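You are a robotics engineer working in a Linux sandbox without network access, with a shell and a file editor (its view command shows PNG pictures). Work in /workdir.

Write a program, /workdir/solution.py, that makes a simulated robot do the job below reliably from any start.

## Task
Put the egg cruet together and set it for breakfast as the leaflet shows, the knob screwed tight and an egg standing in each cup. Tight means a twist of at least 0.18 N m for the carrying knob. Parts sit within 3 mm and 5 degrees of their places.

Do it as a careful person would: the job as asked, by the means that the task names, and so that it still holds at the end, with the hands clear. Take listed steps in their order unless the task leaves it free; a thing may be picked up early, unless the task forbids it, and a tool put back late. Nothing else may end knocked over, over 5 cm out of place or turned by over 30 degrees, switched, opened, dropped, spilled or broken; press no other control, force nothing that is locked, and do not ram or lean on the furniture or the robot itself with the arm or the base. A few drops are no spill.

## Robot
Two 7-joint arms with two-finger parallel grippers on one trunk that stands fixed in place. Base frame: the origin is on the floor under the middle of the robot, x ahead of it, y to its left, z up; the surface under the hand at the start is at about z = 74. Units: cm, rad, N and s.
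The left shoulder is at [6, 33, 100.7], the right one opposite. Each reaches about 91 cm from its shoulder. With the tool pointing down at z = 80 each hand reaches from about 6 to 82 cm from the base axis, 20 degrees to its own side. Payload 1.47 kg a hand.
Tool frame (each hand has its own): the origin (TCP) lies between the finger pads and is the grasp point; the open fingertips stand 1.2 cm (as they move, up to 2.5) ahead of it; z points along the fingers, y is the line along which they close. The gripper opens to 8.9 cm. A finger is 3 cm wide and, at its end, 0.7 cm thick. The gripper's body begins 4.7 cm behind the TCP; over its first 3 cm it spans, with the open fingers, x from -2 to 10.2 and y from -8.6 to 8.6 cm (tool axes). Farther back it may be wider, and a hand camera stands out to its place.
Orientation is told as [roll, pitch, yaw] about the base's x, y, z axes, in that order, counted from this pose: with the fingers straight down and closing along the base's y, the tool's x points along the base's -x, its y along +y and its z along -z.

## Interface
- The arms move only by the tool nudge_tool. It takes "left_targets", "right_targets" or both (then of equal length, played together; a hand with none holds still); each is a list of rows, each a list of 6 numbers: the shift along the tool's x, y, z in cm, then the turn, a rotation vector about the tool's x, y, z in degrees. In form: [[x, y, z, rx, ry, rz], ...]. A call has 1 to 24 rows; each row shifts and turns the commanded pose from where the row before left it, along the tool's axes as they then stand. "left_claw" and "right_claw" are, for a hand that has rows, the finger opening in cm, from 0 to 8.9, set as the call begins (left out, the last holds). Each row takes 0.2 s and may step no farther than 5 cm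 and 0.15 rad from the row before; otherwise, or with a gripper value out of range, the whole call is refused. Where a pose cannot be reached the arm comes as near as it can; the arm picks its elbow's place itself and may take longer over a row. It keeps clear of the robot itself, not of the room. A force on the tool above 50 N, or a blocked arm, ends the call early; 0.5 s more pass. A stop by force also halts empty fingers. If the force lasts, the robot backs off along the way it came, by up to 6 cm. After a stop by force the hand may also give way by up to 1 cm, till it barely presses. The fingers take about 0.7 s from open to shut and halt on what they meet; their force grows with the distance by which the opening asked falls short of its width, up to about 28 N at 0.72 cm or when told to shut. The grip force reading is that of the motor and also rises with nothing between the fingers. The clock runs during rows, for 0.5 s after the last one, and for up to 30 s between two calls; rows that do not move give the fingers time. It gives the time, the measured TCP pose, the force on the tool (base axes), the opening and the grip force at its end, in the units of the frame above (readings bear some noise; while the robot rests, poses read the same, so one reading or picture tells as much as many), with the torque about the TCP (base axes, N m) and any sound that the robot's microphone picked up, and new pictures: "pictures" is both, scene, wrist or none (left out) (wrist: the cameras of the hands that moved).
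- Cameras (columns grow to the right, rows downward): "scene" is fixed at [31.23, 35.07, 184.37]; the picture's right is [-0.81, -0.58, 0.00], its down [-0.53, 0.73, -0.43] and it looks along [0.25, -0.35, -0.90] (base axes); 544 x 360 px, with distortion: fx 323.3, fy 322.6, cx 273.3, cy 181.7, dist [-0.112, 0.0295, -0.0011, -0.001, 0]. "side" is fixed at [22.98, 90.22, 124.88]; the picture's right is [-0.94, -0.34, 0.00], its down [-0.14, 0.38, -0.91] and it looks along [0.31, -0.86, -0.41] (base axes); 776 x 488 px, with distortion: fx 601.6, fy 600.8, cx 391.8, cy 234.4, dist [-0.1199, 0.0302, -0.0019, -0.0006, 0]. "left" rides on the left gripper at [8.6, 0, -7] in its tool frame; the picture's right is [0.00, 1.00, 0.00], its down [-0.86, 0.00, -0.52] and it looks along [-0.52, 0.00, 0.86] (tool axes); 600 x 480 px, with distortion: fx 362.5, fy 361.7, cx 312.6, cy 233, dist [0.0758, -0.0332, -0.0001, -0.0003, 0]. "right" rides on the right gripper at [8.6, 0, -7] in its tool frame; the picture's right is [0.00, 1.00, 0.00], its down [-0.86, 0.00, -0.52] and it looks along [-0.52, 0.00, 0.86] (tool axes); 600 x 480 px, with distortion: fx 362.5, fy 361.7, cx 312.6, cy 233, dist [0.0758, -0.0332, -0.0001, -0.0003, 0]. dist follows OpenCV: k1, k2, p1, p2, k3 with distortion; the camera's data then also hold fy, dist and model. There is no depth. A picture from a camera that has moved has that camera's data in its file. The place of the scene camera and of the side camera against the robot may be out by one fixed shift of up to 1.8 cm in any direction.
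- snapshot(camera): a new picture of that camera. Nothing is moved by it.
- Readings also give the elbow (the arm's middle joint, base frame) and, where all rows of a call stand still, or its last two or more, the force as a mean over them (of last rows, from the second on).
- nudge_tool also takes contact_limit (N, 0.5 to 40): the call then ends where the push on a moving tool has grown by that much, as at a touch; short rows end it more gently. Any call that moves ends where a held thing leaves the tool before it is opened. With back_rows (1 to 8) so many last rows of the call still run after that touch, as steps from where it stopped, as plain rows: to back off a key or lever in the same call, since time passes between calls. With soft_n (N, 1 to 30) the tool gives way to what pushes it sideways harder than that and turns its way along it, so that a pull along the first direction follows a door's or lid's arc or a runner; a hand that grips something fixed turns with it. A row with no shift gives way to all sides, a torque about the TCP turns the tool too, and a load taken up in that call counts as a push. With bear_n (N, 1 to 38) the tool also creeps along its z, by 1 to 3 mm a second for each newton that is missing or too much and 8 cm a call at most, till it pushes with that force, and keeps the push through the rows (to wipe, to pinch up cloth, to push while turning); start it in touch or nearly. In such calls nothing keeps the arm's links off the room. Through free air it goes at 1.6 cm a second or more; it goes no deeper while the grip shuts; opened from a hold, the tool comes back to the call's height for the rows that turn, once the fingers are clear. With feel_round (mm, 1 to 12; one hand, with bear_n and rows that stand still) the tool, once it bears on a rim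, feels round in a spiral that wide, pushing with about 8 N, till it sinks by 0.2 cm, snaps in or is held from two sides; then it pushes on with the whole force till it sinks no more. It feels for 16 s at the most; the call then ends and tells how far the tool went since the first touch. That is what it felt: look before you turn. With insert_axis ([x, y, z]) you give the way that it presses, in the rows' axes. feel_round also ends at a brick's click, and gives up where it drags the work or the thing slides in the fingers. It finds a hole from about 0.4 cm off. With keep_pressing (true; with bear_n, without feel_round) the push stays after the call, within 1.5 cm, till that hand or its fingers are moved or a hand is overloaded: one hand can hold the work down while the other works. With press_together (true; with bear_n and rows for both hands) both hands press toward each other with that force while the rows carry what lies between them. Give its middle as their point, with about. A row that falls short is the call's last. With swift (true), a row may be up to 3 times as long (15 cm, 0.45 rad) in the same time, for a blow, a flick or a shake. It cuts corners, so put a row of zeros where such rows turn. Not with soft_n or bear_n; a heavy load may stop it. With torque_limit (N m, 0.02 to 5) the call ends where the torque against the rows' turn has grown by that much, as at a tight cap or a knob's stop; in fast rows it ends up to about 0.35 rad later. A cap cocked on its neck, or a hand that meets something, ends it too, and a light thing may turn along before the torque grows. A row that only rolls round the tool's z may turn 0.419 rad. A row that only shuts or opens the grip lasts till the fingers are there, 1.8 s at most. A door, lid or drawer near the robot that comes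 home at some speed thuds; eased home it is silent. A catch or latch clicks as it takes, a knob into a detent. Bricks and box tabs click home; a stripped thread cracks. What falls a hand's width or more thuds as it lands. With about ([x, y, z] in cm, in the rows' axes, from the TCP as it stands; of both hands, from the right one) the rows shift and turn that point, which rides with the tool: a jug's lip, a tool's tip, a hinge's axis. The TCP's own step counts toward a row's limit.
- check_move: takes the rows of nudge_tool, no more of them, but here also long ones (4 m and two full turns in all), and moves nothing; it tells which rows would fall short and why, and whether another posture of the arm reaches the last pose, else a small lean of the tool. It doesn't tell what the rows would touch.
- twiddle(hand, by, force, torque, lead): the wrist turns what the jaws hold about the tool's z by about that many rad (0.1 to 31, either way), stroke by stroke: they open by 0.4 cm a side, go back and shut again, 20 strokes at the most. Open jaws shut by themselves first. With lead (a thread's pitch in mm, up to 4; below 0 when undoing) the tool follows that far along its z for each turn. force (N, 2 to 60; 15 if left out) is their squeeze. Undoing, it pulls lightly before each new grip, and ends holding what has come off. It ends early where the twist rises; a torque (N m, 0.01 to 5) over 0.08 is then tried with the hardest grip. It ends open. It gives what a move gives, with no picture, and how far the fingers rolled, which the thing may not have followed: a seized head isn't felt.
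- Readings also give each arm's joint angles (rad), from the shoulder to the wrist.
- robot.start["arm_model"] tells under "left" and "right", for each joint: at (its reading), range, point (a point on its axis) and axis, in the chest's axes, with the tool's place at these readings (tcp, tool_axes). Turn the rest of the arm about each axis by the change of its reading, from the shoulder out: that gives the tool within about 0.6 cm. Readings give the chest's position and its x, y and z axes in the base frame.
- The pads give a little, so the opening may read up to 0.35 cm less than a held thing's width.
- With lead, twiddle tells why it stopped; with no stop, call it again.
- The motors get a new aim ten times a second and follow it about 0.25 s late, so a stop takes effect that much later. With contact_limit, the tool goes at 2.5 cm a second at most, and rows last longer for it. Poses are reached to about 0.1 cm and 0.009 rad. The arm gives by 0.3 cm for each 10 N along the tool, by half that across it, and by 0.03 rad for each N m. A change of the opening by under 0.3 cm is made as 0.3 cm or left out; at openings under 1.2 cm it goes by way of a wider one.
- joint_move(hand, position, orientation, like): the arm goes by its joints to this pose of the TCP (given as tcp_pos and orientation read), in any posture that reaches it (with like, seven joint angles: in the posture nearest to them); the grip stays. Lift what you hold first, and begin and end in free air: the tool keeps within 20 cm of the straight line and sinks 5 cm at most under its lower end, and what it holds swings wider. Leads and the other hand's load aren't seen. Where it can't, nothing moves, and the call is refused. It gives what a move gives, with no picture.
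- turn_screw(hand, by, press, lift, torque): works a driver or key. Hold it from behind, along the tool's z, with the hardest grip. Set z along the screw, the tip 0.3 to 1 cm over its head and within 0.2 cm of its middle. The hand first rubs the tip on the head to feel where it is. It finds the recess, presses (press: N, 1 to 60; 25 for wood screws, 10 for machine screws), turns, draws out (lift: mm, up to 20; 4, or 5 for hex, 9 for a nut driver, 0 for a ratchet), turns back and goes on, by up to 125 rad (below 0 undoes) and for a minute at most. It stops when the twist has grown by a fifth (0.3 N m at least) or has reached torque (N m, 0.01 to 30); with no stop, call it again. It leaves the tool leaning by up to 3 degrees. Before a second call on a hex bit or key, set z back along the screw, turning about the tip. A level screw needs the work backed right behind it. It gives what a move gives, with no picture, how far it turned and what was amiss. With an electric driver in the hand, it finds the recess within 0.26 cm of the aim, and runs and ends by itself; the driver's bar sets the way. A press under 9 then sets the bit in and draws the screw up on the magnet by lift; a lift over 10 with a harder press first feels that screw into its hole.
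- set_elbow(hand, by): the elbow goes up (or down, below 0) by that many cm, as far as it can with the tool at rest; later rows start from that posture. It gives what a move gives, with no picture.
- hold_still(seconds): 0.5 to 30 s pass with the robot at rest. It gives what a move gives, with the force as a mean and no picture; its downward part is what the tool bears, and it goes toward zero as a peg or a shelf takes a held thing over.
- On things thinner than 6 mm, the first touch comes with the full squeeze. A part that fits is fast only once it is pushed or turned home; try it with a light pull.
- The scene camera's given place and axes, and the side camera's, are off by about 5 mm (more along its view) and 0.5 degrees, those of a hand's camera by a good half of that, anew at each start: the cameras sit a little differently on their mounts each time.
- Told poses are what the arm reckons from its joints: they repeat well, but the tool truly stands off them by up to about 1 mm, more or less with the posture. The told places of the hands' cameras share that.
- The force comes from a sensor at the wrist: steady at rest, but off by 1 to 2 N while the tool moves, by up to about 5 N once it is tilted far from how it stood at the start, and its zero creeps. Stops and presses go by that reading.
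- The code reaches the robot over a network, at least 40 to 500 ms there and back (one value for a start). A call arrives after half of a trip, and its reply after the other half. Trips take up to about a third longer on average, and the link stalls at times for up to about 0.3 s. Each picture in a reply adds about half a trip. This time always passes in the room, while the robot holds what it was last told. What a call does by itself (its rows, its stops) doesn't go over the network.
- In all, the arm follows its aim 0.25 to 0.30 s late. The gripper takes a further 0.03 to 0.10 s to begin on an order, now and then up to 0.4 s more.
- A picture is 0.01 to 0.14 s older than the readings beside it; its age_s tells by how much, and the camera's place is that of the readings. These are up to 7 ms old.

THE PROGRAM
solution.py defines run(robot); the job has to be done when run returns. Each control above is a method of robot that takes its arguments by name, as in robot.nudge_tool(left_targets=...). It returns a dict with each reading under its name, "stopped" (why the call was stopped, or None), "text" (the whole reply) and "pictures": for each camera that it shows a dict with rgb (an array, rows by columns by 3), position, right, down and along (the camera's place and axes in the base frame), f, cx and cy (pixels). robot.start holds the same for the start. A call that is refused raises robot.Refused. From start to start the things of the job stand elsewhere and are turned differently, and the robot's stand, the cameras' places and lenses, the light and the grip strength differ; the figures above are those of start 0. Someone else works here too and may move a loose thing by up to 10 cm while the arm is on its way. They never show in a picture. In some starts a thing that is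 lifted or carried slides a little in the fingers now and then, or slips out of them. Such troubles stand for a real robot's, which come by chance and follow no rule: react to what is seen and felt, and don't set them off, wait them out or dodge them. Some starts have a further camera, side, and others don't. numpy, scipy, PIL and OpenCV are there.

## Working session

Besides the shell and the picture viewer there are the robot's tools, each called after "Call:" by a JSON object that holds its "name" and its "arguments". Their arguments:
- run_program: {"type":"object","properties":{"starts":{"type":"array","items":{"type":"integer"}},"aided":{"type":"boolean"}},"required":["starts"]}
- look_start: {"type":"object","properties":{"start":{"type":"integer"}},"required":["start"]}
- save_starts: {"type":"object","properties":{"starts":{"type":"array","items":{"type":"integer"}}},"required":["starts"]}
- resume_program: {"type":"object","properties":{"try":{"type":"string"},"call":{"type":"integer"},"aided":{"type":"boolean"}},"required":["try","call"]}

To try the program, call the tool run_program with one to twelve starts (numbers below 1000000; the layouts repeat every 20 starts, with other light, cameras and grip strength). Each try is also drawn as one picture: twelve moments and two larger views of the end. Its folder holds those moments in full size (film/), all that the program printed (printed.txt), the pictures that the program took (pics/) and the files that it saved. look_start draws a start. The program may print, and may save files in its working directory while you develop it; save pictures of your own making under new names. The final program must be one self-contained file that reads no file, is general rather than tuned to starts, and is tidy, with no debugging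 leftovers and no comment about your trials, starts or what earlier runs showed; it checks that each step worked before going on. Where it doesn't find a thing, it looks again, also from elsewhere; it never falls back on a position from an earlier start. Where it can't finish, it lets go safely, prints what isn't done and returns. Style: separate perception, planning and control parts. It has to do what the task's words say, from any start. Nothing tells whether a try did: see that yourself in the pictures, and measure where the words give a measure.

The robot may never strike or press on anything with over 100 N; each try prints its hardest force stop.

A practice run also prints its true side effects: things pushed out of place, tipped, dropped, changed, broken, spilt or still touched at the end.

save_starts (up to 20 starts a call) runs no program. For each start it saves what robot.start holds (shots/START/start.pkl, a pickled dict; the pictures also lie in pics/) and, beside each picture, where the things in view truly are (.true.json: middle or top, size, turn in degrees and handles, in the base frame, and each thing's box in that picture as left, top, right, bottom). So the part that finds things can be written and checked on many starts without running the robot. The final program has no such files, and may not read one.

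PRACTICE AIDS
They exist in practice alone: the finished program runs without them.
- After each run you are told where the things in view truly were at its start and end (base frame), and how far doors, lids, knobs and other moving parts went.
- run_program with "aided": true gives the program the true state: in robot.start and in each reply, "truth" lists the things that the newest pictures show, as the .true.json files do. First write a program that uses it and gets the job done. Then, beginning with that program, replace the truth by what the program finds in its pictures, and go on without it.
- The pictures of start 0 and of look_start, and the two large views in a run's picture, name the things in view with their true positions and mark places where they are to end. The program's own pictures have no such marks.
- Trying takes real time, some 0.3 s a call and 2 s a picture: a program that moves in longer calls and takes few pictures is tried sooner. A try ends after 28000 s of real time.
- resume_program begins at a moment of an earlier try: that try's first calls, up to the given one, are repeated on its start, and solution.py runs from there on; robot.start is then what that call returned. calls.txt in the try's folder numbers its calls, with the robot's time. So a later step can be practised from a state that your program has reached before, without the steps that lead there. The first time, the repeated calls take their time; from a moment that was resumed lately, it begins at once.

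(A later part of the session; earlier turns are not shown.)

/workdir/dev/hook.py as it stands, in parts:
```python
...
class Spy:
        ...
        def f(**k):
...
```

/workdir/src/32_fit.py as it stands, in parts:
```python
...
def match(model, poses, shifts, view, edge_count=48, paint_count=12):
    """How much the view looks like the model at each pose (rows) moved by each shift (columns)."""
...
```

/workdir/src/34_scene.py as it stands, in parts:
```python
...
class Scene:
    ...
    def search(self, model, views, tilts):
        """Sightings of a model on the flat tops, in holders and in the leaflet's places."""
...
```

```bash
cd /workdir; cat src/32_fit.py src/34_scene.py
```

```text
@dataclass
class Trace:
    """A model's visible edge points in one view, set against the edges of the picture."""
    points: np.ndarray
    normals: np.ndarray
    gradients: np.ndarray
    offsets: np.ndarray
    lengths: np.ndarray
    sureness: np.ndarray
    in_sight: float

    def jacobian(self, pivot):
        """How the offsets answer to a shift and to a turn about the pivot."""
        return np.hstack([self.gradients, np.cross(self.points - pivot, self.gradients)])


def trace(model, pose, view, blockers, reach, drift=(0, 0)):
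    points, tangents, shows = (part[0] for part in model.edges(place(inverse(pose), view.eye)[None]))
    points, tangents = place(pose, points[shows]), tangents[shows] @ pose[:3, :3].T
    clear = view.sees(points, blockers)
    if clear.sum() < 8:
        return None
    points, tangents = points[clear], tangents[clear]
    pixels, depth = view.project(points)
    along = view.project(points + 0.01 * tangents)[0] - pixels
    normals = unit(along[:, ::-1] * [1, -1])
    gradients = np.column_stack([normals * view.focal, -((pixels - view.centre) * normals).sum(1)])
    offsets, sureness = view.find_edges(pixels + drift, normals, reach)
    lengths = np.minimum(np.linalg.norm(along, axis=1) * depth / (0.01 * view.focal[0]), 1)
    return Trace(points, normals, gradients / depth[:, None] @ view.pose[:3, :3].T,
                 offsets, lengths, sureness, clear.mean())


def robust_step(jacobian, offsets, weights, prior, excess, reach):
    """Least squares that gives up on stray edges; prior is an information matrix, excess the way from its mean."""
    step = np.zeros(jacobian.shape[1])
    for scale in np.geomspace(reach, max(0.3 * reach, 0.9), 5):
        trust = 0.5 * weights / (1 + ((offsets - jacobian @ step) / scale) ** 2) ** 2
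        step = np.linalg.solve(jacobian.T @ (jacobian * trust[:, None]) + prior,
                               jacobian.T @ (trust * offsets) - prior @ excess)
    return step


@dataclass
class Fit:
    """A pose with the share of its outline that lies on edges and of its paint that is right.

    Sight counts the views that had it in sight, each by the share of the outline it could see.
    """
    pose: np.ndarray
    outline: float = 0.0
    paint: float = 0.0
    sight: float = 0.0

    @property
    def quality(self):
        return self.outline * (0.3 + 0.7 * self.paint) * min(1.0, 0.5 + self.sight)


FREE = (1.0, 1.0, 1.0, 0.3, 0.3, 0.3)
LEVEL = (1.0, 1.0, 0.05, 0.002, 0.002, 0.1)
SQUARE = (1.0, 1.0, 0.01, 0.002, 0.002, 0.1)
NUDGED = (0.15, 0.15, 0.005, 5e-4, 5e-4, 3e-3)
SLIDING = (0.3, 0.3, 0.005, 5e-4, 5e-4, 0.03)


def fit(model, pose, views, blockers=NOTHING, spread=FREE, axes=np.eye(3), reaches=(6, 4, 3, 2)):
    """Pull a pose onto the edges in the views; spread says how far it may go, along and about the axes.

    Each view but the last may be a pixel or so off, so the result agrees best with the last one.
    """
    slack = np.repeat([1.2] * (len(views) - 1) + [0.3], 2)
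    prior = np.diag(np.concatenate([np.zeros(6), slack ** -2]))
    basis = np.kron(np.eye(2), axes)
    prior[:6, :6] = basis @ np.diag(np.array(spread) ** -2.0) @ basis.T
    excess = np.zeros(len(prior))
    for reach in reaches:
        pivot = model.centre(pose)
        traces = {k: t for k, view in enumerate(views)
                  if (t := trace(model, pose, view, blockers, reach, excess[6 + 2 * k:8 + 2 * k]))}
        if not traces:
            return Fit(pose)
        jacobian = np.vstack([np.hstack([t.jacobian(pivot), np.kron(np.eye(len(views))[k], t.normals)])
                              for k, t in traces.items()])
        offsets, lengths, sureness = (np.concatenate([getattr(t, name) for t in traces.values()])
                                      for name in ("offsets", "lengths", "sureness"))
        step = robust_step(jacobian, offsets, lengths * sureness, prior, excess, reach)
        excess += step
        pose = moved(pose, step[:6], pivot)
    on_edge = sureness * np.exp(-0.5 * ((offsets - jacobian @ step) / 1.1) ** 2)
    return Fit(pose, np.average(on_edge, weights=lengths), paint_agreement(model, pose, views, blockers),
               sum(t.in_sight for t in traces.values()))


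def paint_agreement(model, pose, views, blockers):
    values = []
    for view in views:
        spots, paints, facing = model.paint(place(inverse(pose), view.eye)[None])
        spots = place(pose, spots)
        shows = facing[0] & view.sees(spots, blockers)
        columns, rows = np.rint(view.project(spots[shows])[0]).clip(0, view.size - 1).astype(int).T
        values += list(view.cues[DIRECTIONS + paints[shows], rows, columns] / 255)
    return np.mean(values) if values else 0.5


def tones(pose, views, blockers):
    """How light the spots on a pot's body are against the pale things round it."""
    values = []
    for view in views:
        spots, _, facing = POT.paint(place(inverse(pose), view.eye)[None])
        spots = place(pose, spots[facing[0] & (spots[:, 2] < 4)])
        pixels = view.project(spots[view.sees(spots, blockers)])[0]
        values += list((view.lookup(view.image, pixels) / view.white).mean(1))
    return values


def spread_picks(weights, count):
    """For each row of weights, so many indices spread evenly over its weight."""
    sums = np.cumsum(weights + 1e-9, axis=1)
    marks = (np.arange(count) + 0.5) / count * sums[:, -1:]
    return (sums[:, None] < marks[..., None]).sum(2)


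def match(model, poses, shifts, view, edge_count=48, paint_count=12):
    """How much the view looks like the model at each pose (rows) moved by each shift (columns)."""
    eyes = place(inverse(poses), view.eye - shifts.mean(0))
    points, tangents, shows = model.edges(eyes)
    lengths = np.linalg.norm(np.cross(tangents, unit(eyes[:, None] - points)), axis=2)
    picks = spread_picks(shows * lengths, edge_count)[..., None]
    points, tangents = np.take_along_axis(points, picks, 1), np.take_along_axis(tangents, picks, 1)
    central = shift(*shifts.mean(0)) @ poses
    along = view.project(place(central, points + 0.01 * tangents))[0] - view.project(place(central, points))[0]
    directions = np.rint(np.arctan2(-along[..., 0], along[..., 1]) * DIRECTIONS / np.pi).astype(int) % DIRECTIONS
    spots, paints, facing = model.paint(eyes)
    picks = spread_picks(facing, paint_count)
    channels = np.concatenate([directions, DIRECTIONS + paints[picks]], 1).astype(np.int32)
    lens = view.pose[:3, :3] @ np.array([[view.focal[0], 0, 0], [0, view.focal[1], 0], [*(view.centre + 0.5), 1]])
    rays = ((place(poses, np.concatenate([points, spots[picks]], 1)) - view.eye) @ lens).astype(np.float32)
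    steps = (shifts @ lens).astype(np.float32)
    depth = np.maximum(rays[..., 2:] + steps[:, 2], 1)
    columns, rows = (((rays[..., k:k + 1] + steps[:, k]) / depth).clip(0, int(view.size[k]) - 1).astype(np.int32)
                     for k in (0, 1))
    values = view.cues.ravel().take((channels[..., None] * int(view.size[1]) + rows) * int(view.size[0]) + columns)
    return values[:, :edge_count].mean(1) / 255 * (0.3 + 0.7 * values[:, edge_count:].mean(1) / 255)


def best_matches(model, poses, shifts, views, count, apart=1.0):
    """The best scores over all views with their poses; each differs from the better ones in place or direction."""
    centres = model.centre(poses).mean(0) + shifts
    total, weight = np.zeros((len(poses), len(shifts))), np.full(len(shifts), 0.15)
    for view in views:
        sees = view.sees(centres) if model.height else np.ones(len(shifts), bool)
        if sees.any():
            total[:, sees] += match(model, poses, shifts[sees], view)
            weight += sees
    scores, found = total / weight, []
    for _ in range(count):
        row, column = np.unravel_index(scores.argmax(), scores.shape)
        if scores[row, column] <= 0:
            break
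        found.append((scores[row, column], shift(*shifts[column]) @ poses[row]))
        alike = angle(poses[:, :3, 2], poses[row, :3, 2]) < 40
        scores[np.ix_(alike, np.linalg.norm(shifts - shifts[column], axis=1) <= apart)] = 0
    return found


def calibrate(views, base):
    """The correction to a hand camera's told mount, and the base's pose, from views of the base."""
    spread = np.concatenate([[1, 1, 0.07, 0.002, 0.002, 0.1], [0.4] * 3, [0.007] * 3, [0.8] * 2 * len(views)])
    excess, mount = np.zeros(len(spread)), np.eye(4)
    sights = [fit(BASE, pose, [view], POST.at(pose), LEVEL[:2] + (0.5,) + LEVEL[3:]) for view in views
              for _, pose in best_matches(BASE, base[None], lattice(span(1.6, 0.1), span(1.6, 0.1)), [view], 1)]
    targets = []
    for view, sight in zip(views, sights):
        found = trace(BASE, sight.pose, view, POST.at(sight.pose), 2) if sight.quality > 0.35 else None
        if found:
            pixels = view.project(found.points)[0] + found.offsets[:, None] * found.normals
            targets.append((view, place(inverse(sight.pose), found.points), pixels, found))
    for reach in (30, 8, 3, 2) if targets else ():
        rows, offsets = [], []
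        for k, (view, local, pixels, found) in enumerate(targets):
            view.pose = view.told @ mount
            camera = -found.jacobian(view.eye) @ np.kron(np.eye(2), view.pose[:3, :3])
            rows.append(np.hstack([found.jacobian(base[:3, 3]), camera, np.kron(np.eye(len(views))[k], found.normals)]))
            miss = pixels - view.project(place(base, local))[0] - excess[12 + 2 * k:14 + 2 * k]
            offsets.append((miss * found.normals).sum(1))
        weights = np.concatenate([found.sureness * found.lengths for *_, found in targets])
        step = robust_step(np.vstack(rows), np.concatenate(offsets), weights, np.diag(spread ** -2), excess, reach)
        excess += step
        base, mount = moved(base, step[:6], base[:3, 3]), mount @ moved(np.eye(4), step[6:12], np.zeros(3))
    return mount, base, len(targets)


@dataclass(eq=False)
class Part:
    """A loose thing, with how well it fitted the views that last showed it and, for a pot, how light it is."""
    model: Model
    pose: np.ndarray
    quality: float = 0.0
    tones: list = field(default_factory=list)
    fetched: bool = False

    def update(self, found, views, blockers):
        if np.linalg.norm(self.model.centre(found.pose) - self.centre) > 2:
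            self.tones = []
        self.pose, self.quality = self.model.levelled(found.pose), found.quality
        if self.model is POT:
            self.tones += tones(self.pose, views, blockers)
        return self

    @property
    def centre(self):
        return self.model.centre(self.pose)


STOCK = {BAR: 1, SPOON: 4, EGG: 4, CUP: 4, COLUMN: 1, POT: 2, KNOB: 1}
SURE, LIKELY, DOUBTFUL = 0.5, 0.38, 0.25
LEANS = (30, 60, 120, 150)


class Scene:
    """What is known of the table and of everything on it."""

    def __init__(self, views):
        self.trays, self.holders, self.parts, self.filled = [], [], [], {}
        self.snags = []  # tool poses at which taking or placing a part went wrong
        self.furniture = NOTHING
        self.set_base(shift(61, 4, 74 + BASE_THICKNESS))
        self.base_seen = self.find_base(views)

    def find_base(self, views):
        """Look for the base before the robot; tells whether it was found."""
        guesses = self.base @ turn(Z, span(8, 4))
        fits = [fit(BASE, pose, [view], spread=LEVEL) for view in views for _, pose in
                best_matches(BASE, guesses, lattice(span(16, 0.3), span(20, 0.3)), [view], 1)]
        best = max(fits, key=lambda f: f.quality, default=Fit(self.base))
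        if best.quality > SURE:
            self.set_base(shift(z=(self.base - best.pose)[2, 3]) @ best.pose)
        return best.quality > SURE

    def set_base(self, pose):
        """The base stands near the table's middle."""
        self.base = pose
        self.table = shift(*pose[:3, 3]) @ shift(x=2, z=-BASE_THICKNESS)
        self.places = [step.at(pose) for step in LEAFLET_STEPS]

    def track_base(self, views):
        """The base isn't fixed: where the views show it well, take it to be there, with all that is on it."""
        blockers = self.obstacles()
        for turns, shifts in ((span(12, 1), span(1.2, 0.1)), (span(32, 4), span(12, 0.3))):
            guesses = best_matches(BASE, self.base @ turn(Z, turns), lattice(shifts, shifts), views, 2, 0.3)
            fits = [fit(BASE, pose, views, blockers, SQUARE) for pose in [self.base] + [pose for _, pose in guesses]]
            found = max(fits, key=lambda f: f.outline)
            dbg('base', (found.pose - self.base)[:2, 3], np.degrees(rotation_between(self.base, found.pose))[2], 'q %.2f %.2f' % (found.outline, found.sight))  #DBG
            if found.outline > SURE or fits[0].sight < 0.35:
                break
        if found.outline > 0.7 and found.sight > 0.35:
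            yaw = np.degrees(rotation_between(self.base, found.pose)[2])
            pose = shift(*(found.pose - self.base)[:2, 3]) @ self.base @ turn(Z, yaw)
            for thing in self.places + list(self.filled.values()):
                thing.pose = pose @ inverse(self.base) @ thing.pose
            self.base = pose

    def pinpoint(self, target, views):
        """The exact pose of a leaflet's place, which the views tell from the thing that it is in."""
        self.track_base(views)
        host = next((host for host in self.filled if host.name == target.on), Place(BASE, self.base))
        part = self.filled.get(host, host)
        found = fit(host.model, part.pose, views, self.obstacles(part), NUDGED, reaches=(5, 3, 2))
        dbg('drift', host.model.name, host.model.centre(found.pose) - host.model.centre(host.pose), 'q %.2f %.2f' % (found.outline, found.sight))  #DBG
        pose = found.pose if found.outline > SURE and found.sight > 0.1 else part.pose
        return host.model.aligned(pose, host.pose) @ inverse(host.pose) @ target.pose

    @property
    def level(self):
        return self.table[2, 3]

    @property
    def wall(self):
        """The y of the wall at the table's right edge."""
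        return place(self.table, -60 * Y)[1]

    def flats(self):
        """The tops that things rest on."""
        return sum((TRAY.solids.at(tray) for tray in self.trays), TABLE.solids.at(self.table) + BASE_SLAB.at(self.base))

    def obstacles(self, *without):
        return sum((part.model.solids.at(part.pose) for part in self.parts if part not in without),
                   self.furniture + WALLS.at(self.table) + POST.at(self.base))

    def blockers(self, part):
        """What may hide a part; the base hides what is in its seats, and a cup the lower half of its egg."""
        seat = part and part.model is EGG and self.seat_of(EGG, part.pose)
        below_rim = cylinder(3.6, (0, seat.depth + 0.15)).at(seat.pose) if seat and seat.name else NOTHING
        return self.obstacles(part) + BASE_SLAB.at(self.base) + below_rim

    def ground(self, points):
        """The height of the flat top under each point."""
        flats = self.flats()
        over = flats.distances(points * [1, 1, 0] + (self.level + 0.4) * Z) < 0
        return np.where(over, flats.poses[:, 2, 3:] + flats.halves[:, 2:], self.level).max(0)

    def floor_spots(self, middle, offsets, blockers):
        """The spots on the flat tops at these offsets from the middle, as far as there is room on them."""
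        spots = (middle + offsets) * [1, 1, 0]
        spots[:, 2] = self.ground(spots)
        return spots[blockers.distances(spots + 2.2 * Z).min(0) > -0.3]

    def let_fall(self, part):
        """Take a part that was lost in the air to be on the top below, until it is seen."""
        part.pose = shift(z=self.ground(part.centre[None])[0] - part.model.lowest(part.pose)) @ part.pose

    def seat_of(self, model, pose):
        """The leaflet's place or the holder that a part at this pose is in, or nearly, if there is one."""
        for seat in self.places + self.holders:
            way = model.centre(pose) - model.centre(seat.pose)
            if seat.model is model and np.hypot(*way[:2]) < 1.2 and -1 < way[2] < seat.depth + 1:
                return seat
        return None

    def vacant(self, holder, newcomer):
        middle = holder.model.centre(holder.pose)
        return all(np.hypot(*(part.centre - middle)[:2]) > 4.3 for part in self.parts if part is not newcomer)

    # ---- the things that stay where they are ----

    def find_fixture(self, model, poses, shifts, views, spread=LEVEL):
        fits = [fit(model, pose, views, spread=spread) for _, pose in best_matches(model, poses, shifts, views, 3)]
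        return max(fits, key=lambda f: f.quality, default=Fit(poses[0]))

    def find_table(self, views):
        found = self.find_fixture(TABLE, self.table[None], lattice((0,), span(5, 0.2)), views,
                                  (0.1, 1, 0.02, 1e-3, 1e-3, 1e-3))
        dbg('table', self.table[:3, 3], found.pose[:3, 3], found.outline, found.paint)  #DBG
        if found.outline > SURE:
            self.table = found.pose

    def find_fixtures(self, views):
        """The trays beside the base, and the leaflet and the tea box behind it."""
        x, y = self.base[:2, 3]
        for side in (1, -1):
            tray = self.find_fixture(TRAY, shift(x + 2, y + 28 * side, self.level) @ turn(Z, span(10, 2)),
                                     lattice(span(7, 0.4), span(7, 0.4)), views)
            if tray.quality > DOUBTFUL:
                self.trays.append(tray.pose)
                if side < 0:
                    self.furniture += TRAY_FITTINGS.at(tray.pose)
                    self.holders = [holder.at(tray.pose) for holder in TRAY_HOLDERS]
        leaflet = self.find_fixture(LEAFLET, shift(x + 19, y, self.level + 0.1) @ turn(Z, span(10, 1.5)) @ LEAFLET_LEAN,
                                    lattice(span(6, 0.3), span(10, 0.4)), views)
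        tea_box = self.find_fixture(TEA_BOX, shift(x + 28, y + 41, self.level) @ turn(Z, span(35, 5)),
                                    lattice(span(5, 0.4), span(10, 0.4)), views)
        dbg('teabox', (inverse(self.base) @ tea_box.pose)[:2, 3], np.degrees(np.arcsin(tea_box.pose[1, 0])), tea_box.outline, tea_box.paint)  #DBG
        self.furniture += LEAFLET.solids.at(leaflet.pose) + TEA_BOX.solids.at(tea_box.pose).grown(0.5)

    # ---- the parts ----

    def nearest_views(self, views, point, count=3):
        """The views that have the point best in sight, the best one last."""
        seeing = [view for view in views if view.sees(point + lattice(span(2, 2), span(2, 2))).any()]
        return sorted(seeing, key=lambda view: view.pixel_size(point) * (2 - view.sees(point[None])[0]))[:count][::-1]

    def settle(self, model, pose, views, blockers, reaches=(8, 6, 4, 3, 2)):
        """Fit a part. If it nearly touches a top it does, and on a flat foot it stands squarely if it nearly does."""
        found = fit(model, pose, views, blockers, reaches=reaches)
        if model.reversible and found.pose[2, 2] < 0:
            found.pose = found.pose @ model.twins[-1]
        centre, seat = model.centre(found.pose), self.seat_of(model, found.pose)
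        floors = [self.ground(centre[None])[0]] + ([seat.pose[2, 3]] if seat else [])
        upright = swing(found.pose[:3, 2], Z)[:3, :3] @ found.pose[:3, :3]
        squares = [fit(model, frame(upright, (*centre[:2], floor)), views, blockers, SQUARE, reaches=(6, 4, 3, 2))
                   for floor in floors if model.stands and angle(found.pose[:3, 2], Z) < 7
                   and abs(centre[2] - model.height / 2 - floor) < 0.7]
        square = max(squares, key=lambda f: f.quality, default=Fit(pose))
        if squares and square.quality > found.quality - 0.07:
            return square
        gap = self.flats().distances(place(found.pose, model.hull[::3])).min()
        if abs(gap) < 0.25 and not seat:
            found.pose = shift(z=-gap) @ found.pose
        return found

    def plausible(self, model, pose, *without):
        """Whether a part at this pose is low enough to be supported and is not inside anything but the given parts."""
        centre, surface = model.centre(pose), place(pose, model.hull[::23])
        if any(np.linalg.norm(part.centre - centre) < 1.5
               for part in self.parts if part.model is model and part not in without):
            return False
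        if self.seat_of(model, pose):
            return True
        inside = self.obstacles(*without).distances(centre + 0.6 * (surface - centre)).min(0) < -0.1
        height = (surface[:, 2] - self.ground(surface)).min()
        sunk = height < -0.7 and self.flats().distances(surface).min() < -0.4
        return height < 8 and not sunk and inside.mean() < 0.3

    def locate(self, part, views):
        """Fit a part anew where it was, or else tipped over, or else lying near; tells whether the views show it."""
        model, blockers, seat = part.model, self.blockers(part), self.seat_of(part.model, part.pose)

        def matches(poses, count, shifts=lattice(span(2, 0.2), span(2, 0.2), span(0.5, 0.5))):
            return [pose for _, pose in best_matches(model, poses, shifts, views, count, apart=0.5)]

        def best_fit(guesses):
            fits = [self.settle(model, guess, views, blockers) for guess in guesses]
            return max((f for f in fits if self.plausible(model, f.pose, part)),
                       key=lambda f: f.quality, default=Fit(part.pose))

        guesses = [part.pose] + [part.pose @ shift(z=model.height) @ turn(Y, 180)] * (model in (EGG, POT))
        swivels = shift(*part.centre) @ turn(Z, span(20, 10)) @ shift(*-part.centre) @ part.pose
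        found = best_fit(guesses + ([seat.pose] if seat else []) + matches(swivels, 2))
        if found.quality < (0.78 if model is EGG else 0.55):
            tipped = best_fit(list(found.pose @ model.tumbles) + matches(part.pose @ model.tumbles, 4))
            dbg('tipped', show(model, found.pose), '%.2f' % found.quality, show(model, tipped.pose), '%.2f' % tipped.quality)  #DBG
            found = tipped if tipped.quality > found.quality + 0.05 else found
        spots = self.floor_spots(part.centre, lattice(span(6, 0.3), span(6, 0.3)), blockers)
        if found.quality < SURE and len(spots):
            near = best_fit(pose for tilt in model.rests + LEANS
                            for pose in matches(model.resting((tilt,), 10), 3, spots))
            dbg('near', show(model, near.pose), '%.2f' % near.quality)  #DBG
            found = near if near.quality > max(found.quality + 0.05, SURE - 0.05) else found
        dbg('locate', model.name, show(model, found.pose), 'q %.2f %.2f %.1f' % (found.outline, found.paint, found.sight), err(model, found.pose))  #DBG
        if found.quality > LIKELY:
            part.update(found, views, blockers)
        return found.quality > LIKELY

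    def confirm(self, part, views, limits=(0.35, 8, 40)):
        """Whether the views show a part just where it is taken to be."""
        near = self.nearest_views(views, part.centre, 4)
        found = fit(part.model, part.pose, near, self.blockers(part), reaches=(4, 3, 2)) if near else Fit(part.pose)
        dbg('confirm', part.model.name, '%.2f' % found.quality, part.model.deviation(found.pose, part.pose))  #DBG
        return found.quality > LIKELY and (part.model.deviation(found.pose, part.pose) < limits).all()

    def search(self, model, views, tilts):
        """Sightings of a model on the flat tops, in holders and in the leaflet's places."""
        poses = model.resting(tilts, 7.5 if model in (BAR, SPOON) else 15)
        paints = np.unique(np.concatenate(model.spots)[:, 6]).astype(int)
        tile, blockers, candidates = lattice(span(3.6, 0.4), span(3.6, 0.4)), self.blockers(None), []
        for corner in lattice(span(38, 7.6), span(53, 7.6)):
            shifts = self.floor_spots(self.table[:3, 3] + corner, tile, blockers)
            near = self.nearest_views(views, shifts.mean(0) + 2 * Z) if len(shifts) else []
            if any(view.hints(shifts + 1.5 * Z, paints) for view in near):
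                candidates += best_matches(model, poses, shifts, near, 3)
        candidates.sort(key=lambda c: -c[0])
        guesses = [pose for score, pose in candidates if score > 0.45 * candidates[0][0]]
        on_base = [BASE_SLAB.at(self.base).distances(model.centre(pose))[0, 0] < 3.2 for pose in guesses]
        guesses = [pose for pose, on in zip(guesses, on_base) if on][:4] \
            + [pose for pose, on in zip(guesses, on_base) if not on][:36]
        for seat in self.holders + self.places:
            if seat.model is model:
                near = self.nearest_views(views, model.centre(seat.pose))
                seated = best_matches(model, seat.pose[None], tile / 4.5, near, 1)
                guesses += [pose for score, pose in seated if score > 0.15]
        sightings = []
        for pose in guesses:
            near = self.nearest_views(views, model.centre(pose), 4)
            found = self.settle(model, pose, near, blockers) if near else Fit(pose)
            if found.quality > DOUBTFUL and self.plausible(model, found.pose):
                sightings.append(Part(model, pose).update(found, near, blockers))
        return sightings

    def missing(self, model):
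        return STOCK[model] - sum(part.model is model for part in self.parts)

    def adopt(self, sightings, least):
        for part in sorted(sightings, key=lambda part: -part.quality):
            if self.missing(part.model) and part.quality > least and self.plausible(part.model, part.pose):
                self.parts.append(part)
                dbg('found', part.model.name, show(part.model, part.pose), 'q %.2f' % part.quality, err(part.model, part.pose))  #DBG

    def find_parts(self, views):
        """Take up the missing parts that show clearly; gives the doubtful sightings of the rest, the best first."""
        sightings = []
        for tilts in (None, LEANS):
            for model in filter(self.missing, STOCK):
                sightings += self.search(model, views, tilts or model.rests)
                self.adopt(sightings, SURE)
        return sorted((part for part in sightings if self.missing(part.model)), key=lambda part: -part.quality)
```

```bash
cd /workdir; cat dev/hook.py; cat dev/lg; cat dev/sm.py; ls runs/023_start64 | head -30; grep -n "spoon" runs/023_start64/log.txt | head -80 | cut -c1-200
```

```text
# ---- development hook (never in the final file) ----
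import os, pickle, time, sys
np.set_printoptions(suppress=True, linewidth=200, precision=2)
_LOG = None; _TRUTH = []; _CLOCK = [0]; _N = [0]; _PICS = [0]
def dbg(*a):
    s = ' '.join('%.2f' % x if isinstance(x, (float, np.floating)) else str(x) for x in a)
    if _LOG: print('[%d %.0f %.0f]' % (_N[0], _CLOCK[0], time.process_time()), s, file=_LOG, flush=True)
    elif VERBOSE: print(s)
VERBOSE = True
def show(model, pose):
    return '%s t%.0f h%.0f' % (model.centre(pose).round(2), angle(pose[:3, 2], Z), np.degrees(np.arctan2(pose[1, 2], pose[0, 2])))
_NAMES = {'column': 'wooden column', 'cup': 'egg cup', 'egg': 'boiled egg', 'spoon': 'egg spoon'}
def err(model, pose):
    c = [t for t in _TRUTH if t['name'].endswith(model.name)]
    if not c: return ''
    t = min(c, key=lambda t: np.linalg.norm(t['centre'] - model.centre(pose)))
    return 'ERR %s truth tilt %s' % ((model.centre(pose) - t['centre']).round(2), t['tilt'])
_D = [0]
def dump(name, views, scene, part=None, pose=None, base=None):
    if not _LOG: return
    sol = lambda s: (s.poses, s.halves, s.roundings)
    out = [dict(pic=v._pic, pose=v.pose, told=v.told, hand=sol(v.hand)) for v in views]
    pickle.dump(dict(views=out, base=scene.base, table=scene.table, trays=scene.trays, furn=sol(scene.furniture), parts=[(p.model.name, p.pose) for p in scene.parts if p is not part],
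                     part=part and (part.model.name, part.pose), pose=pose, basefit=base, truth=list(_TRUTH)), open('d%03d_%s.pkl' % (_N[0], name), 'wb'))
def desc(t):
    if not t.put: return '%s:%.1f(t%.0f>0)@t999 fetch'%('L' if t.body.side>0 else 'R',t.pick.cost,angle(t.pick.tool[:3,2],-Z))
    return '%s:%.1f+%.1f+%.1f(t%.0f>%.0f)%s'%('L' if t.body.side>0 else 'R',t.grip.cost,t.pick.cost,t.put.cost,angle(t.pick.tool[:3,2],-Z),angle(t.put.tool[:3,2],-Z),'' if t.target.name else '@t%.0f'%angle(t.target.pose[:3,2],Z))
_view_init = View.__init__
def _vi(self, picture, *a, **k):
    _view_init(self, picture, *a, **k); self._pic = picture
View.__init__ = _vi
class Spy:
    def __init__(s, robot): s.r = robot; s.start = robot.start; s.Refused = robot.Refused; s.last = robot.start
    def __getattr__(s, name):
        def f(**k):
            _N[0] += 1
            try: r = getattr(s.r, name)(**k)
            except s.Refused as e: dbg('REFUSED', name, e, np.round(k.get('position', 0), 1), np.round(k.get('like', 0), 2), 'from', np.round(s.last.get(k.get('hand', 'left') + '_joint angles'), 2)); raise
            _CLOCK[0] = r.get('clock', _CLOCK[0]); s.last = r
            if r.get('truth') is not None and r.get('pictures'): _TRUTH[:] = r['truth']
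            extra = [l for l in r.get('text', '').split('\n') if l and not l.startswith(('clock', 'left_', 'right_', 'chest', 'truth', 'left joints', 'right joints'))]
            if r.get('stopped') or any('sound' in e or 'hear' in e for e in extra) or name == 'twiddle' or k.get('feel_round'): dbg('   >>', name, str(r.get('stopped')).split('; the comm')[0].replace('the force on the tool changed by as much as was asked', 'touch'), '|', ' | '.join(e for e in extra if not e.startswith('stopped'))[:200])
            return r
        return f
def hooked(main):
    def run(robot):
        global _LOG
        _LOG = open('log.txt', 'w')
        try:
            import re; from json import load as _l; from glob import glob as _g
            s = int(re.search(r'start(\d+)', os.getcwd()).group(1)) % 20
            _TRUTH[:] = [t for f in _g(f'/workdir/shots/{s}/pics/*.true.json') for t in _l(open(f))['things']]
        except Exception as e: dbg('no truth', e)
        if 'start66' in os.getcwd():
            _screw = Handler.screw; _once = []
            def screw(self, arm):
                _screw(self, arm)
                if not _once: _once.append(1); self.knob_tight = False
            Handler.screw = screw
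        try: main(Spy(robot))
        except Exception:
            import traceback; dbg(traceback.format_exc()); print('CRASH', traceback.format_exc()[-300:])
        import resource; dbg("end", "maxrss MB", resource.getrusage(resource.RUSAGE_SELF).ru_maxrss // 1024)
    return run
#!/bin/bash
# lg RUN_start FROM TO [pattern]
f=$(ls -d /workdir/runs/$1 | head -1)/log.txt
awk -v a=$2 -v b=$3 '{n=substr($1,2)+0; if (n>=a && n<=b) print}' $f | grep -E "${4:-.}" | grep -v "] found\|] confirm\|] base \|touch | *$" | sed -e 's/nudge_tool stopped in row//; s/(left hand)//; s/(right hand)//; s/it sank and bears again, or is held from two sides/sank/; s/tool went since the first touch//; s/truth tilt/tt/; s/  */ /g; s/\[ /[/g; s/ \]/]/g; s/^\[\([0-9]*\) [0-9]* [0-9]*\]/\1/' | cut -c1-${W:-190}
"""compact summary of runs: sm.py RUN [starts...]"""
import sys,glob,re
for d in sorted(glob.glob(f'/workdir/runs/{sys.argv[1]}*')):
    s=d.split('start')[-1]
    if sys.argv[2:] and s not in sys.argv[2:]: continue
    out=[];cur=''
    for l in open(d+'/log.txt'):
        m=re.match(r'\[(\d+) (\d+) (\d+)\] (.*)',l)
        if not m: continue
        n,t=m[1],m[4]; nums=lambda x:[float(v) for v in re.findall(r'-?\d+\.\d*',x)]
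        if t.startswith('plan'):
            name=t[5:t.index('[')].strip()
            if name!=cur: out.append('\n  %s@%s:'%(name,n)); cur=name
            first=re.search(r"'(.):.*?\((t\d+>\d+)\)(@t\d+)?",t); out.append('%s%s%s'%(first[1],first[2][1:],first[3] or '') if first else 'NOPLAN')
        elif t.startswith('lowered'): out.append('l%.2f'%nums(t)[2])
        elif t.startswith('pushed'): out.append('p%.2f'%nums(t)[2])
        elif t.startswith('felt'): out.append('f(%.2f,%.2f,%.2f)'%tuple(nums(t)[:3]))
        elif t.startswith('deviation'): v=nums(t[t.index('['):]); out.append('d(%.2f,%.1f%s)'%(v[0],v[1],',%.0f'%v[2] if v[2]-v[1]>2 else ''))
        elif t.startswith('follow') and 'SLID' in t: v=nums(t); out.append('SLID@%s(%.2f,%.0f)'%(n,max(map(abs,v[:6])),max(map(abs,v[6:9]))))
        elif t.startswith('TROUBLE'): out.append('!!@%s %s;'%(n,t[8:70]))
        elif t.startswith(('gone','way down','tour','free_hand','no route','REFUSED','Traceback','width','end','met','askew','review')): out.append('<%s>'%re.sub(' +',' ',t)[:90] if not t.startswith('end') else 'END %s calls %ss cpu %s'%(n,m[2],m[3]))
        elif '>> twiddle' in t: out.append('tw%.1f'%nums(t)[0])
        elif t.startswith('   >>') and not re.search('touch|sank|None|left the tool',t): out.append('<<%s>>'%t[6:110])
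    print('=== start',s,' '.join(out))
calls.txt
d076_inspect.pkl
d080_ready.pkl
d083_held.pkl
d086_aim.pkl
d098_inspect.pkl
d104_inspect.pkl
d106_ready.pkl
d109_held.pkl
d115_aim.pkl
d125_inspect.pkl
d133_inspect.pkl
d136_ready.pkl
d139_held.pkl
d144_aim.pkl
d154_inspect.pkl
d159_ready.pkl
d162_held.pkl
d168_aim.pkl
d177_inspect.pkl
d181_ready.pkl
d184_held.pkl
d187_aim.pkl
d200_inspect.pkl
d204_inspect.pkl
d206_ready.pkl
d209_held.pkl
d216_aim.pkl
d229_inspect.pkl
d234_inspect.pkl
9:[69 107 7] found spoon bar [73.5  42.12 75.32] t0 h117 q 0.75 ERR [-0.1   0.12 -0.08] truth tilt 0
10:[69 107 9] found spoon [ 73.84 -28.93  80.58] t1 h-167 q 0.74 ERR [-0.06  0.07 -0.12] truth tilt 0
11:[69 107 9] found spoon [ 73.85 -15.44  80.37] t0 h-147 q 0.70 ERR [-0.05  0.06 -0.33] truth tilt 0
12:[69 107 9] found spoon [ 73.83 -24.38  80.57] t1 h-134 q 0.68 ERR [-0.07  0.12 -0.13] truth tilt 0
13:[69 107 9] found spoon [ 73.83 -19.9   80.55] t1 h-125 q 0.66 ERR [-0.07  0.1  -0.15] truth tilt 0
40:[104 196 27] locate spoon bar [73.55 42.07 75.32] t0 h103 q 0.73 1.00 1.9 ERR [-0.05  0.07 -0.08] truth tilt 0
41:[104 196 27] plan spoon bar ['L:1.5+3.2+1.2(t0>0)']
44:[115 215 28] follow spoon bar [-0.02  0.   -0.   -0.02  0.01 -0.  ] [ 0.43  0.02 -0.04] q 0.77 0.84 still 0.75 was 0.77 
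50:[125 232 28] locate spoon bar [63.35  2.57 81.1 ] t0 h-157 q 0.69 0.99 2.0 ERR [-10.25 -39.43   5.7 ] truth tilt 0
53:[125 232 28] deviation spoon bar [0.02 0.03 0.12] [ 0.02  0.01 -0.  ]
244:[519 1124 103] locate spoon [ 73.84 -28.93  80.62] t1 h154 q 0.74 1.00 1.6 ERR [-0.06  0.07 -0.08] truth tilt 0
245:[519 1124 104] plan spoon 1 ['R:0.2+1.2+0.9(t1>0)']
250:[531 1146 104] drift spoon bar [-0.03  0.01 -0.  ] q 0.79 0.49
259:[540 1179 104] drift spoon bar [ 0.    0.01 -0.  ] q 0.80 0.49
268:[548 1204 104] drift spoon bar [ 0.03  0.01 -0.  ] q 0.78 0.50
275:[554 1228 104] TROUBLE the spoon doesn't go into its place
298:[580 1310 105] free_hand the spoon doesn't go into its place
307:[644 1418 106] confirm spoon 0.01 [0.13 2.16 2.18]
308:[644 1418 106] confirm spoon 0.69 [0.13 0.22 0.39]
309:[644 1418 106] confirm spoon 0.70 [0.03 0.08 1.14]
310:[644 1418 106] confirm spoon 0.69 [0.02 0.07 0.58]
319:[649 1426 108] locate spoon [ 53.27 -10.91  74.42] t89 h-4 q 0.84 1.00 1.5 ERR [-20.63   4.59  -6.28] truth tilt 0
321:[656 1447 118] locate spoon [ 73.82 -24.44  80.68] t0 h-100 q 0.70 1.00 1.6 ERR [-0.08  0.06 -0.02] truth tilt 0
322:[656 1447 118] plan spoon 1 ['R:0.2+1.5+1.4(t15>15)']
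325:[668 1472 118] follow spoon [ 0.62  0.04 -0.13 -0.38  0.01  0.19] [-0.13  5.14  0.09] q 0.66 0.56 still 0.66 was 0.64 
328:[668 1472 118] drift spoon bar [ 0.04 -0.01 -0.  ] q 0.86 0.56
331:[683 1502 119] locate spoon [63.29 -0.71 80.72] t2 h-164 q 0.64 0.84 1.5 ERR [-10.61  14.79   0.02] truth tilt 0
333:[683 1502 119] drift spoon bar [ 0.03 -0.01 -0.  ] q 0.75 1.67
334:[683 1502 119] deviation spoon 1 [0.13 2.31 2.31] [-0.06 -0.11 -0.03]
335:[689 1523 130] locate spoon [ 73.84 -19.92  80.69] t1 h-160 q 0.72 1.00 1.6 ERR [-0.06  0.08 -0.01] truth tilt 0
336:[689 1523 130] plan spoon 2 ['R:0.2+1.1+3.0(t15>15)']
339:[702 1546 131] follow spoon [-0.88 -0.02  0.28  0.82  0.   -0.05] [ 0.1  -8.49 -0.21] q 0.55 0.77 still 0.52 was 0.60 
342:[702 1546 131] drift spoon bar [ 0.02  0.01 -0.  ] q 0.74 0.24
345:[717 1574 131] locate spoon [63.39  5.82 80.75] t2 h169 q 0.67 0.93 1.5 ERR [-10.51  21.32   0.05] truth tilt 0
347:[717 1574 131] drift spoon bar [ 0.02 -0.   -0.  ] q 0.70 1.63
348:[717 1574 131] deviation spoon 2 [0.07 1.76 2.08] [0.07 0.03 0.  ]
349:[724 1596 142] locate spoon [ 73.85 -15.44  80.62] t1 h-152 q 0.74 1.00 1.6 ERR [-0.05  0.06 -0.08] truth tilt 0
350:[724 1596 142] plan spoon 3 ['R:0.2+1.8+2.1(t8>7)']
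353:[735 1616 143] follow spoon [ 0.28 -0.15 -0.04 -0.12  0.12  0.02] [ 1.28  1.97 -0.13] q 0.65 0.50 still 0.48 was 0.58 SLID
356:[735 1616 143] drift spoon bar [-0.01  0.   -0.  ] q 0.81 0.51
364:[750 1648 143] locate spoon [63.15 -3.21 80.66] t1 h139 q 0.64 0.85 1.6 ERR [-10.75  12.29  -0.04] truth tilt 0
366:[750 1648 144] drift spoon bar [-0.   -0.01 -0.  ] q 0.74 1.46
367:[750 1648 144] deviation spoon 3 [0.2  1.44 1.64] [-0.18 -0.   -0.1 ]
368:[755 1656 144] locate spoon [ 53.21 -10.86  74.24] t87 h-4 q 0.71 0.99 2.0 ERR [-20.69   4.64  -6.46] truth tilt 0
369:[755 1656 154] plan spoon 4 []
370:[755 1656 154] TROUBLE there is no way to bring the spoon to its place
377:[813 1766 156] confirm spoon 0.71 [0.15 0.55 2.45]
378:[813 1766 156] confirm spoon 0.65 [0.1  1.29 1.36]
379:[813 1766 156] confirm spoon 0.57 [0.18 1.66 1.77]
380:[813 1766 156] confirm spoon 0.66 [0.12 1.29 1.51]
388:[819 1777 156] locate spoon [ 53.22 -10.88  74.43] t89 h-4 q 0.77 0.96 2.0 ERR [-20.68   4.62  -6.27] truth tilt 0
389:[819 1777 165] plan spoon 4 ['R:1.5(t0>0)@t999 fetch']
393:[825 1799 165] TROUBLE the fingers met something on the way to the spoon
400:[884 1899 166] confirm spoon 0.73 [0.1  0.04 1.57]
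401:[884 1899 166] confirm spoon 0.64 [0.11 1.41 1.41]
402:[884 1899 166] confirm spoon 0.58 [0.19 1.7  1.84]
403:[884 1899 166] confirm spoon 0.65 [0.13 1.26 1.65]
411:[890 1910 167] locate spoon [ 53.23 -10.91  74.43] t89 h-4 q 0.77 0.98 2.0 ERR [-20.67   4.59  -6.27] truth tilt 0
412:[890 1910 176] plan spoon 4 ['L:1.6(t0>0)@t999 fetch']
417:[899 1935 176] free_hand there is no way to put the spoon down
419:[911 1959 177] locate spoon [ 49.17 -10.99  74.44] t89 h-5 q 0.77 0.96 2.0 ERR [-24.73   4.51  -6.26] truth tilt 0
420:[911 1959 179] plan spoon 4 ['L:2.0+1.5+0.2(t8>2)@t88', 'R:2.5+1.2+1.4(t43>45)@t0', 'R:0.7+0.1+2.6(t15>15)']
425:[925 1986 180] follow spoon [-0.05 -0.01 -0.22 -0.06 -0.02  0.11] [ 1.09 -1.63 -0.01] q 0.81 0.45 still 0.76 was 0.70 
429:[935 2002 180] locate spoon [48.25 16.11 74.56] t88 h-135 q 0.65 1.00 2.0 ERR [-25.65  31.61  -6.14] truth tilt 0
430:[935 2002 183] plan spoon 4 ['R:3.0+2.8+1.2(t29>60)@t0', 'R:0.2+1.5+2.4(t23>22)']
435:[952 2037 184] follow spoon [-0.03  0.01  0.03 -0.02 -0.01  0.04] [-0.82 -0.06  0.38] q 0.84 0.51 still 0.80 was 0.71 
439:[966 2062 184] locate spoon [ 74.02 -24.4   80.69] t2 h-1 q 0.72 1.00 1.6 ERR [ 0.12  0.1  -0.01] truth tilt 0
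440:[966 2062 184] plan spoon 4 ['R:0.2+1.6+2.4(t22>22)']
443:[979 2084 185] follow spoon [-0.37 -0.15  0.22  0.26  0.1  -0.02] [ 1.05 -3.29 -0.64] q 0.64 0.58 still 0.63 was 0.65 
446:[979 2084 185] drift spoon bar [ 0.04  0.   -0.  ] q 0.82 0.17
449:[995 2115 185] locate spoon [63.2   8.28 80.71] t3 h-121 q 0.64 0.84 1.5 ERR [-10.7   23.78   0.01] truth tilt 0
451:[995 2115 185] drift spoon bar [ 0.02 -0.03 -0.  ] q 0.65 1.22
452:[995 2115 185] deviation spoon 4 [0.14 2.76 5.38] [-0.1  -0.09 -0.04]
459:[1033 2181 186] confirm spoon 0.56 [0.24 1.03 1.03]
460:[1033 2181 186] confirm spoon 0.57 [0.18 2.13 2.28]
461:[1033 2181 186] confirm spoon 0.66 [0.09 0.77 1.1 ]
462:[1033 2181 186] confirm spoon 0.58 [0.1  0.5  3.62]
```

```bash
cd /workdir; W=220 dev/lg 023_start64 515 600
```

```text
519 locate spoon [73.84 -28.93 80.62] t1 h154 q 0.74 1.00 1.6 ERR [-0.06 0.07 -0.08] tt 0
519 plan spoon 1 ['R:0.2+1.2+0.9(t1>0)']
524 ready [-0.02 0.03 0.] q 0.66 0.99 0.8 opening 3.10
527 held 0.43 [0. -0. 0.] q 0.48 0.97 0.2 ERR [-0.08 0.15 -0.11] tt 0
531 aim ERR [-10.61 14.87 9.25] tt 0
531 drift spoon bar [-0.03 0.01 -0.] q 0.79 0.49
534 lowered [0.12 0.02 1.5] [-0.3 0.2 0.5] 0.43
535 pushed [0.18 0.04 1.51] [-1. -0.6 6.1]
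536 >> nudge_tool None | the right : [0.23, 0.1, -0.09]
536 felt [0.41 0.14 1.37] [-1.9 0.6 5.3]
537 pulled [-0.3 -0.1 0.2]
540 aim ERR [-10.54 14.9 9.27] tt 0
540 drift spoon bar [0. 0.01 -0.] q 0.80 0.49
542 lowered [0.09 -0.02 8.08] [-0.6 -0.2 0.4] 0.49
543 pushed [0.09 -0.01 8.08] [-0.8 -0.1 5.9]
544 >> nudge_tool None | the right : [-0.06, -0.33, -0.11]
544 felt [0.03 -0.34 7.97] [-1.2 1. 6.6]
545 pulled [-0.2 0.4 0.3]
548 aim ERR [-10.51 14.91 9.26] tt 0
548 drift spoon bar [0.03 0.01 -0.] q 0.78 0.50
550 lowered [-0. 0.05 7.98] [-0.9 0.3 0.1] 0.49
551 pushed [0.03 0.03 7.97] [-0.8 -0.1 6.2]
552 >> nudge_tool None | the right : [-0.01, -0.27, -0.12]
552 felt [0.02 -0.24 7.83] [-0.9 1.1 6.]
553 pulled [0. 0.5 1.]
554 TROUBLE the spoon doesn't go into its place
554 way down [73.92 -28.85 80.73] t0 h-39 1.12
558 aim ERR [0.04 0.14 5.29] tt 0
560 lowered [0.03 -0. 4.17] [-1.5 -0.5 -0.6] 0.49
561 pushed [0.03 -0. 4.17] [-2.3 -0.2 7.1]
562 >> nudge_tool None | the right : [0.04, -0.28, -0.13]
562 felt [0.1 -0.28 4.06] [-0.6 0.1 4.9]
563 pulled [0. 0.3 0.]
566 aim ERR [0.06 0.13 5.34] tt 0
568 lowered [-0.02 0.02 4.06] [-1.1 0.3 0.5] 0.49
569 pushed [0.03 0.02 4.06] [-2.3 -0.2 5.7]
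570 >> nudge_tool None | the right : [0.03, -0.32, -0.12]
570 felt [0.06 -0.3 3.95] [0.6 0.2 4.5]
571 pulled [0.7 0.3 0.5]
574 aim ERR [0.05 0.1 5.3] tt 0
576 lowered [0.07 0.04 3.94] [-1.3 0.2 -0.2] 0.49
577 pushed [0.03 0.03 3.93] [-2.6 0. 6.3]
578 >> nudge_tool None | the right : [0.28, 0.02, -0.08]
578 felt [0.31 0.04 3.86] [-1.8 0.3 4.8]
579 pulled [0.3 -0.2 -0.3]
580 free_hand the spoon doesn't go into its place
586 >> nudge_tool None | heard: thud
586 LOOK AGAIN
597 no route right [0.52 -0.34 0.05 2.5 -0.5 0.58 0.94] [-0.06 -0.61 -0.01 2.75 0.07 0.46 -0.12] [45.7 -35.39 98.6]
597 tour there is no clear way
```

```bash
cd /workdir; grep -h "follow spoon \[" runs/02[0-3]*/log.txt | sed 's/  */ /g' | awk '{print}' | cut -c1-150 | wc -l; for r in runs/02[1-3]*; do python - "$r" <<'E'
import sys,re
r=sys.argv[1]
L=open(r+'/log.txt').read().split('\n')
out=[];on=False
for l in L:
    m=re.match(r'\[(\d+) \d+ \d+\] (.*)',l)
    if not m: continue
    t=m[2]
    if t.startswith('plan spoon ') and not t.startswith('plan spoon bar'):
        on=True; f=re.search(r"\((t\d+>\d+)\)(@t\d+)?",t); out.append('\n   '+(f[1]+(f[2] or '') if f else 'none'))
    elif t.startswith('plan'): on=False
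    if on:
        n=lambda x:[float(v) for v in re.findall(r'-?\d+\.\d*',x)]
        if t.startswith('follow'): out.append('F'+('!' if 'SLID' in t else ''))
        if t.startswith('lowered'): out.append('l%.1f'%n(t)[2])
        if t.startswith('pushed'): out.append('p%.1f'%n(t)[2])
        if t.startswith('felt'): out.append('f%.1f'%n(t)[2])
print(r[5:],' '.join(out).replace('\n   ',' | '))
E
done
```

```text
86
021_start12  | t8>8 l-0.1  | t15>15 F l0.1  | t1>0 F l-0.1  | t23>23 F l0.8 p0.5
021_start40  | t1>0 F l-0.1  | t15>15 F l-0.0  | t8>8 F l0.1  | t15>15 F l0.1
021_start42  | t2>0 F l-0.1  | t1>0 F! l-0.0  | t1>0 F l-0.1  | t1>0 F l-0.1
021_start53  | t1>0 F l0.1  | t1>0 F! l-0.1  | t1>0 F l-0.1  | t1>0 F l0.0
021_start55 
021_start58  | t1>0 l-0.1  | t2>0 F! l-0.0  | t1>0 F l-0.1  | t1>0 F l-0.1
022_start60  | t1>0 l-0.2  | t15>15 F l-0.1  | t8>8 F l-0.2  | t23>23 F l-0.1
022_start62  | t1>0 F l-0.1  | t1>0 F l-0.1  | t1>0 F l-0.1  | t1>0 F l-0.1
022_start69  | t1>0  | t1>0 F l-0.1  | t1>0 F l0.0  | t1>0 F l-0.1  | t1>0 F l-0.1
022_start71 
022_start73  | t1>0 F l-0.1  | t1>0 F l-0.0  | t1>0 F l-0.1  | t1>0 F! l6.7 p6.6 f0.8 l-0.0
022_start75  | t1>0 F! l-0.1  | t1>0 F! l0.6 p-0.1  | t1>0 F l-0.1  | t1>0 F l-0.0
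023_start61  | t1>0 l-0.1  | t15>15 F l6.7 p6.7 f0.7 l-0.0  | t8>7 F! l-0.0  | t23>22 F l-0.1
023_start63  | t1>0 F l-0.1  | t16>15 F l-0.1  | t1>0 F l-0.1  | t16>15 F l-0.1
023_start64  | t1>0 l1.5 p1.5 f1.4 l8.1 p8.1 f8.0 l8.0 p8.0 f7.8 l4.2 p4.2 f4.1 l4.1 p4.1 f4.0 l3.9 p3.9 f3.9  | t15>15 F l0.1  | t15>15 F l-0.1  | t8>7 F! l6.5 p6.5 f0.6 l-0.2  | none  | t0>0@t999  | t0>0@t999  | t8>2@t88 F l-0.1  | t29>60@t0 F l0.2  | t22>22 F l-0.0
023_start66  | t15>15 F l-0.1  | t15>15 F l-0.0  | t23>22 F l-0.1  | t30>30 l0.0
023_start70  | t7>7 l6.5 p5.7 l-0.1  | t15>15 F l-0.1  | t1>0 F l-0.1  | t22>22 F l-0.0
023_start71  | t1>0 l-0.1  | t7>8 F l-0.1  | t2>0 F l-0.0  | t15>15 F l-0.1
```

```bash
cd /workdir; grep -h ">> nudge_tool" runs/02[0-3]*/log.txt | grep -v "touch" | sed 's/^\[[0-9 ]*\]//; s/-\?[0-9]\+\.[0-9]*/#/g' | sort | uniq -c | sort -rn | cut -c1-260 | head -20; sed -n 530,560p runs/023_start64/calls.txt | cut -c1-220
```

```text
      3     >> nudge_tool stopped in row 7 (right hand): the held thing left the tool | 
      2     >> nudge_tool stopped in row 6 (right hand): the held thing left the tool | 
      2     >> nudge_tool stopped in row 6 (left hand): the held thing left the tool | 
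      2     >> nudge_tool stopped in row 5 (left hand): the held thing left the tool | 
      1     >> nudge_tool stopped in row 3 (left hand): the held thing left the tool | 
      1     >> nudge_tool stopped in row 2 (left hand): the held thing left the tool | 
      1     >> nudge_tool None | heard: thud
530 1144.8 s joint_move
531 1145.7 s nudge_tool
532 1146.9 s nudge_tool
533 1152.3 s nudge_tool
534 1153.9 s nudge_tool
535 1155.3 s nudge_tool
536 1172.3 s nudge_tool
537 1173.5 s nudge_tool
538 1177.4 s nudge_tool
539 1178.3 s joint_move
540 1179.1 s nudge_tool
541 1180.3 s nudge_tool
542 1181.5 s nudge_tool
543 1182.9 s nudge_tool
544 1199.7 s nudge_tool
545 1200.9 s nudge_tool
546 1202.7 s nudge_tool
547 1203.5 s joint_move
548 1204.3 s nudge_tool
549 1205.6 s nudge_tool
550 1206.8 s nudge_tool
551 1208.2 s nudge_tool
552 1225.0 s nudge_tool
553 1226.2 s nudge_tool
554 1227.8 s nudge_tool
555 1229.0 s joint_move
556 1231.2 s joint_move
557 1233.0 s joint_move
558 1234.6 s nudge_tool
559 1235.7 s nudge_tool
560 1236.8 s nudge_tool
```

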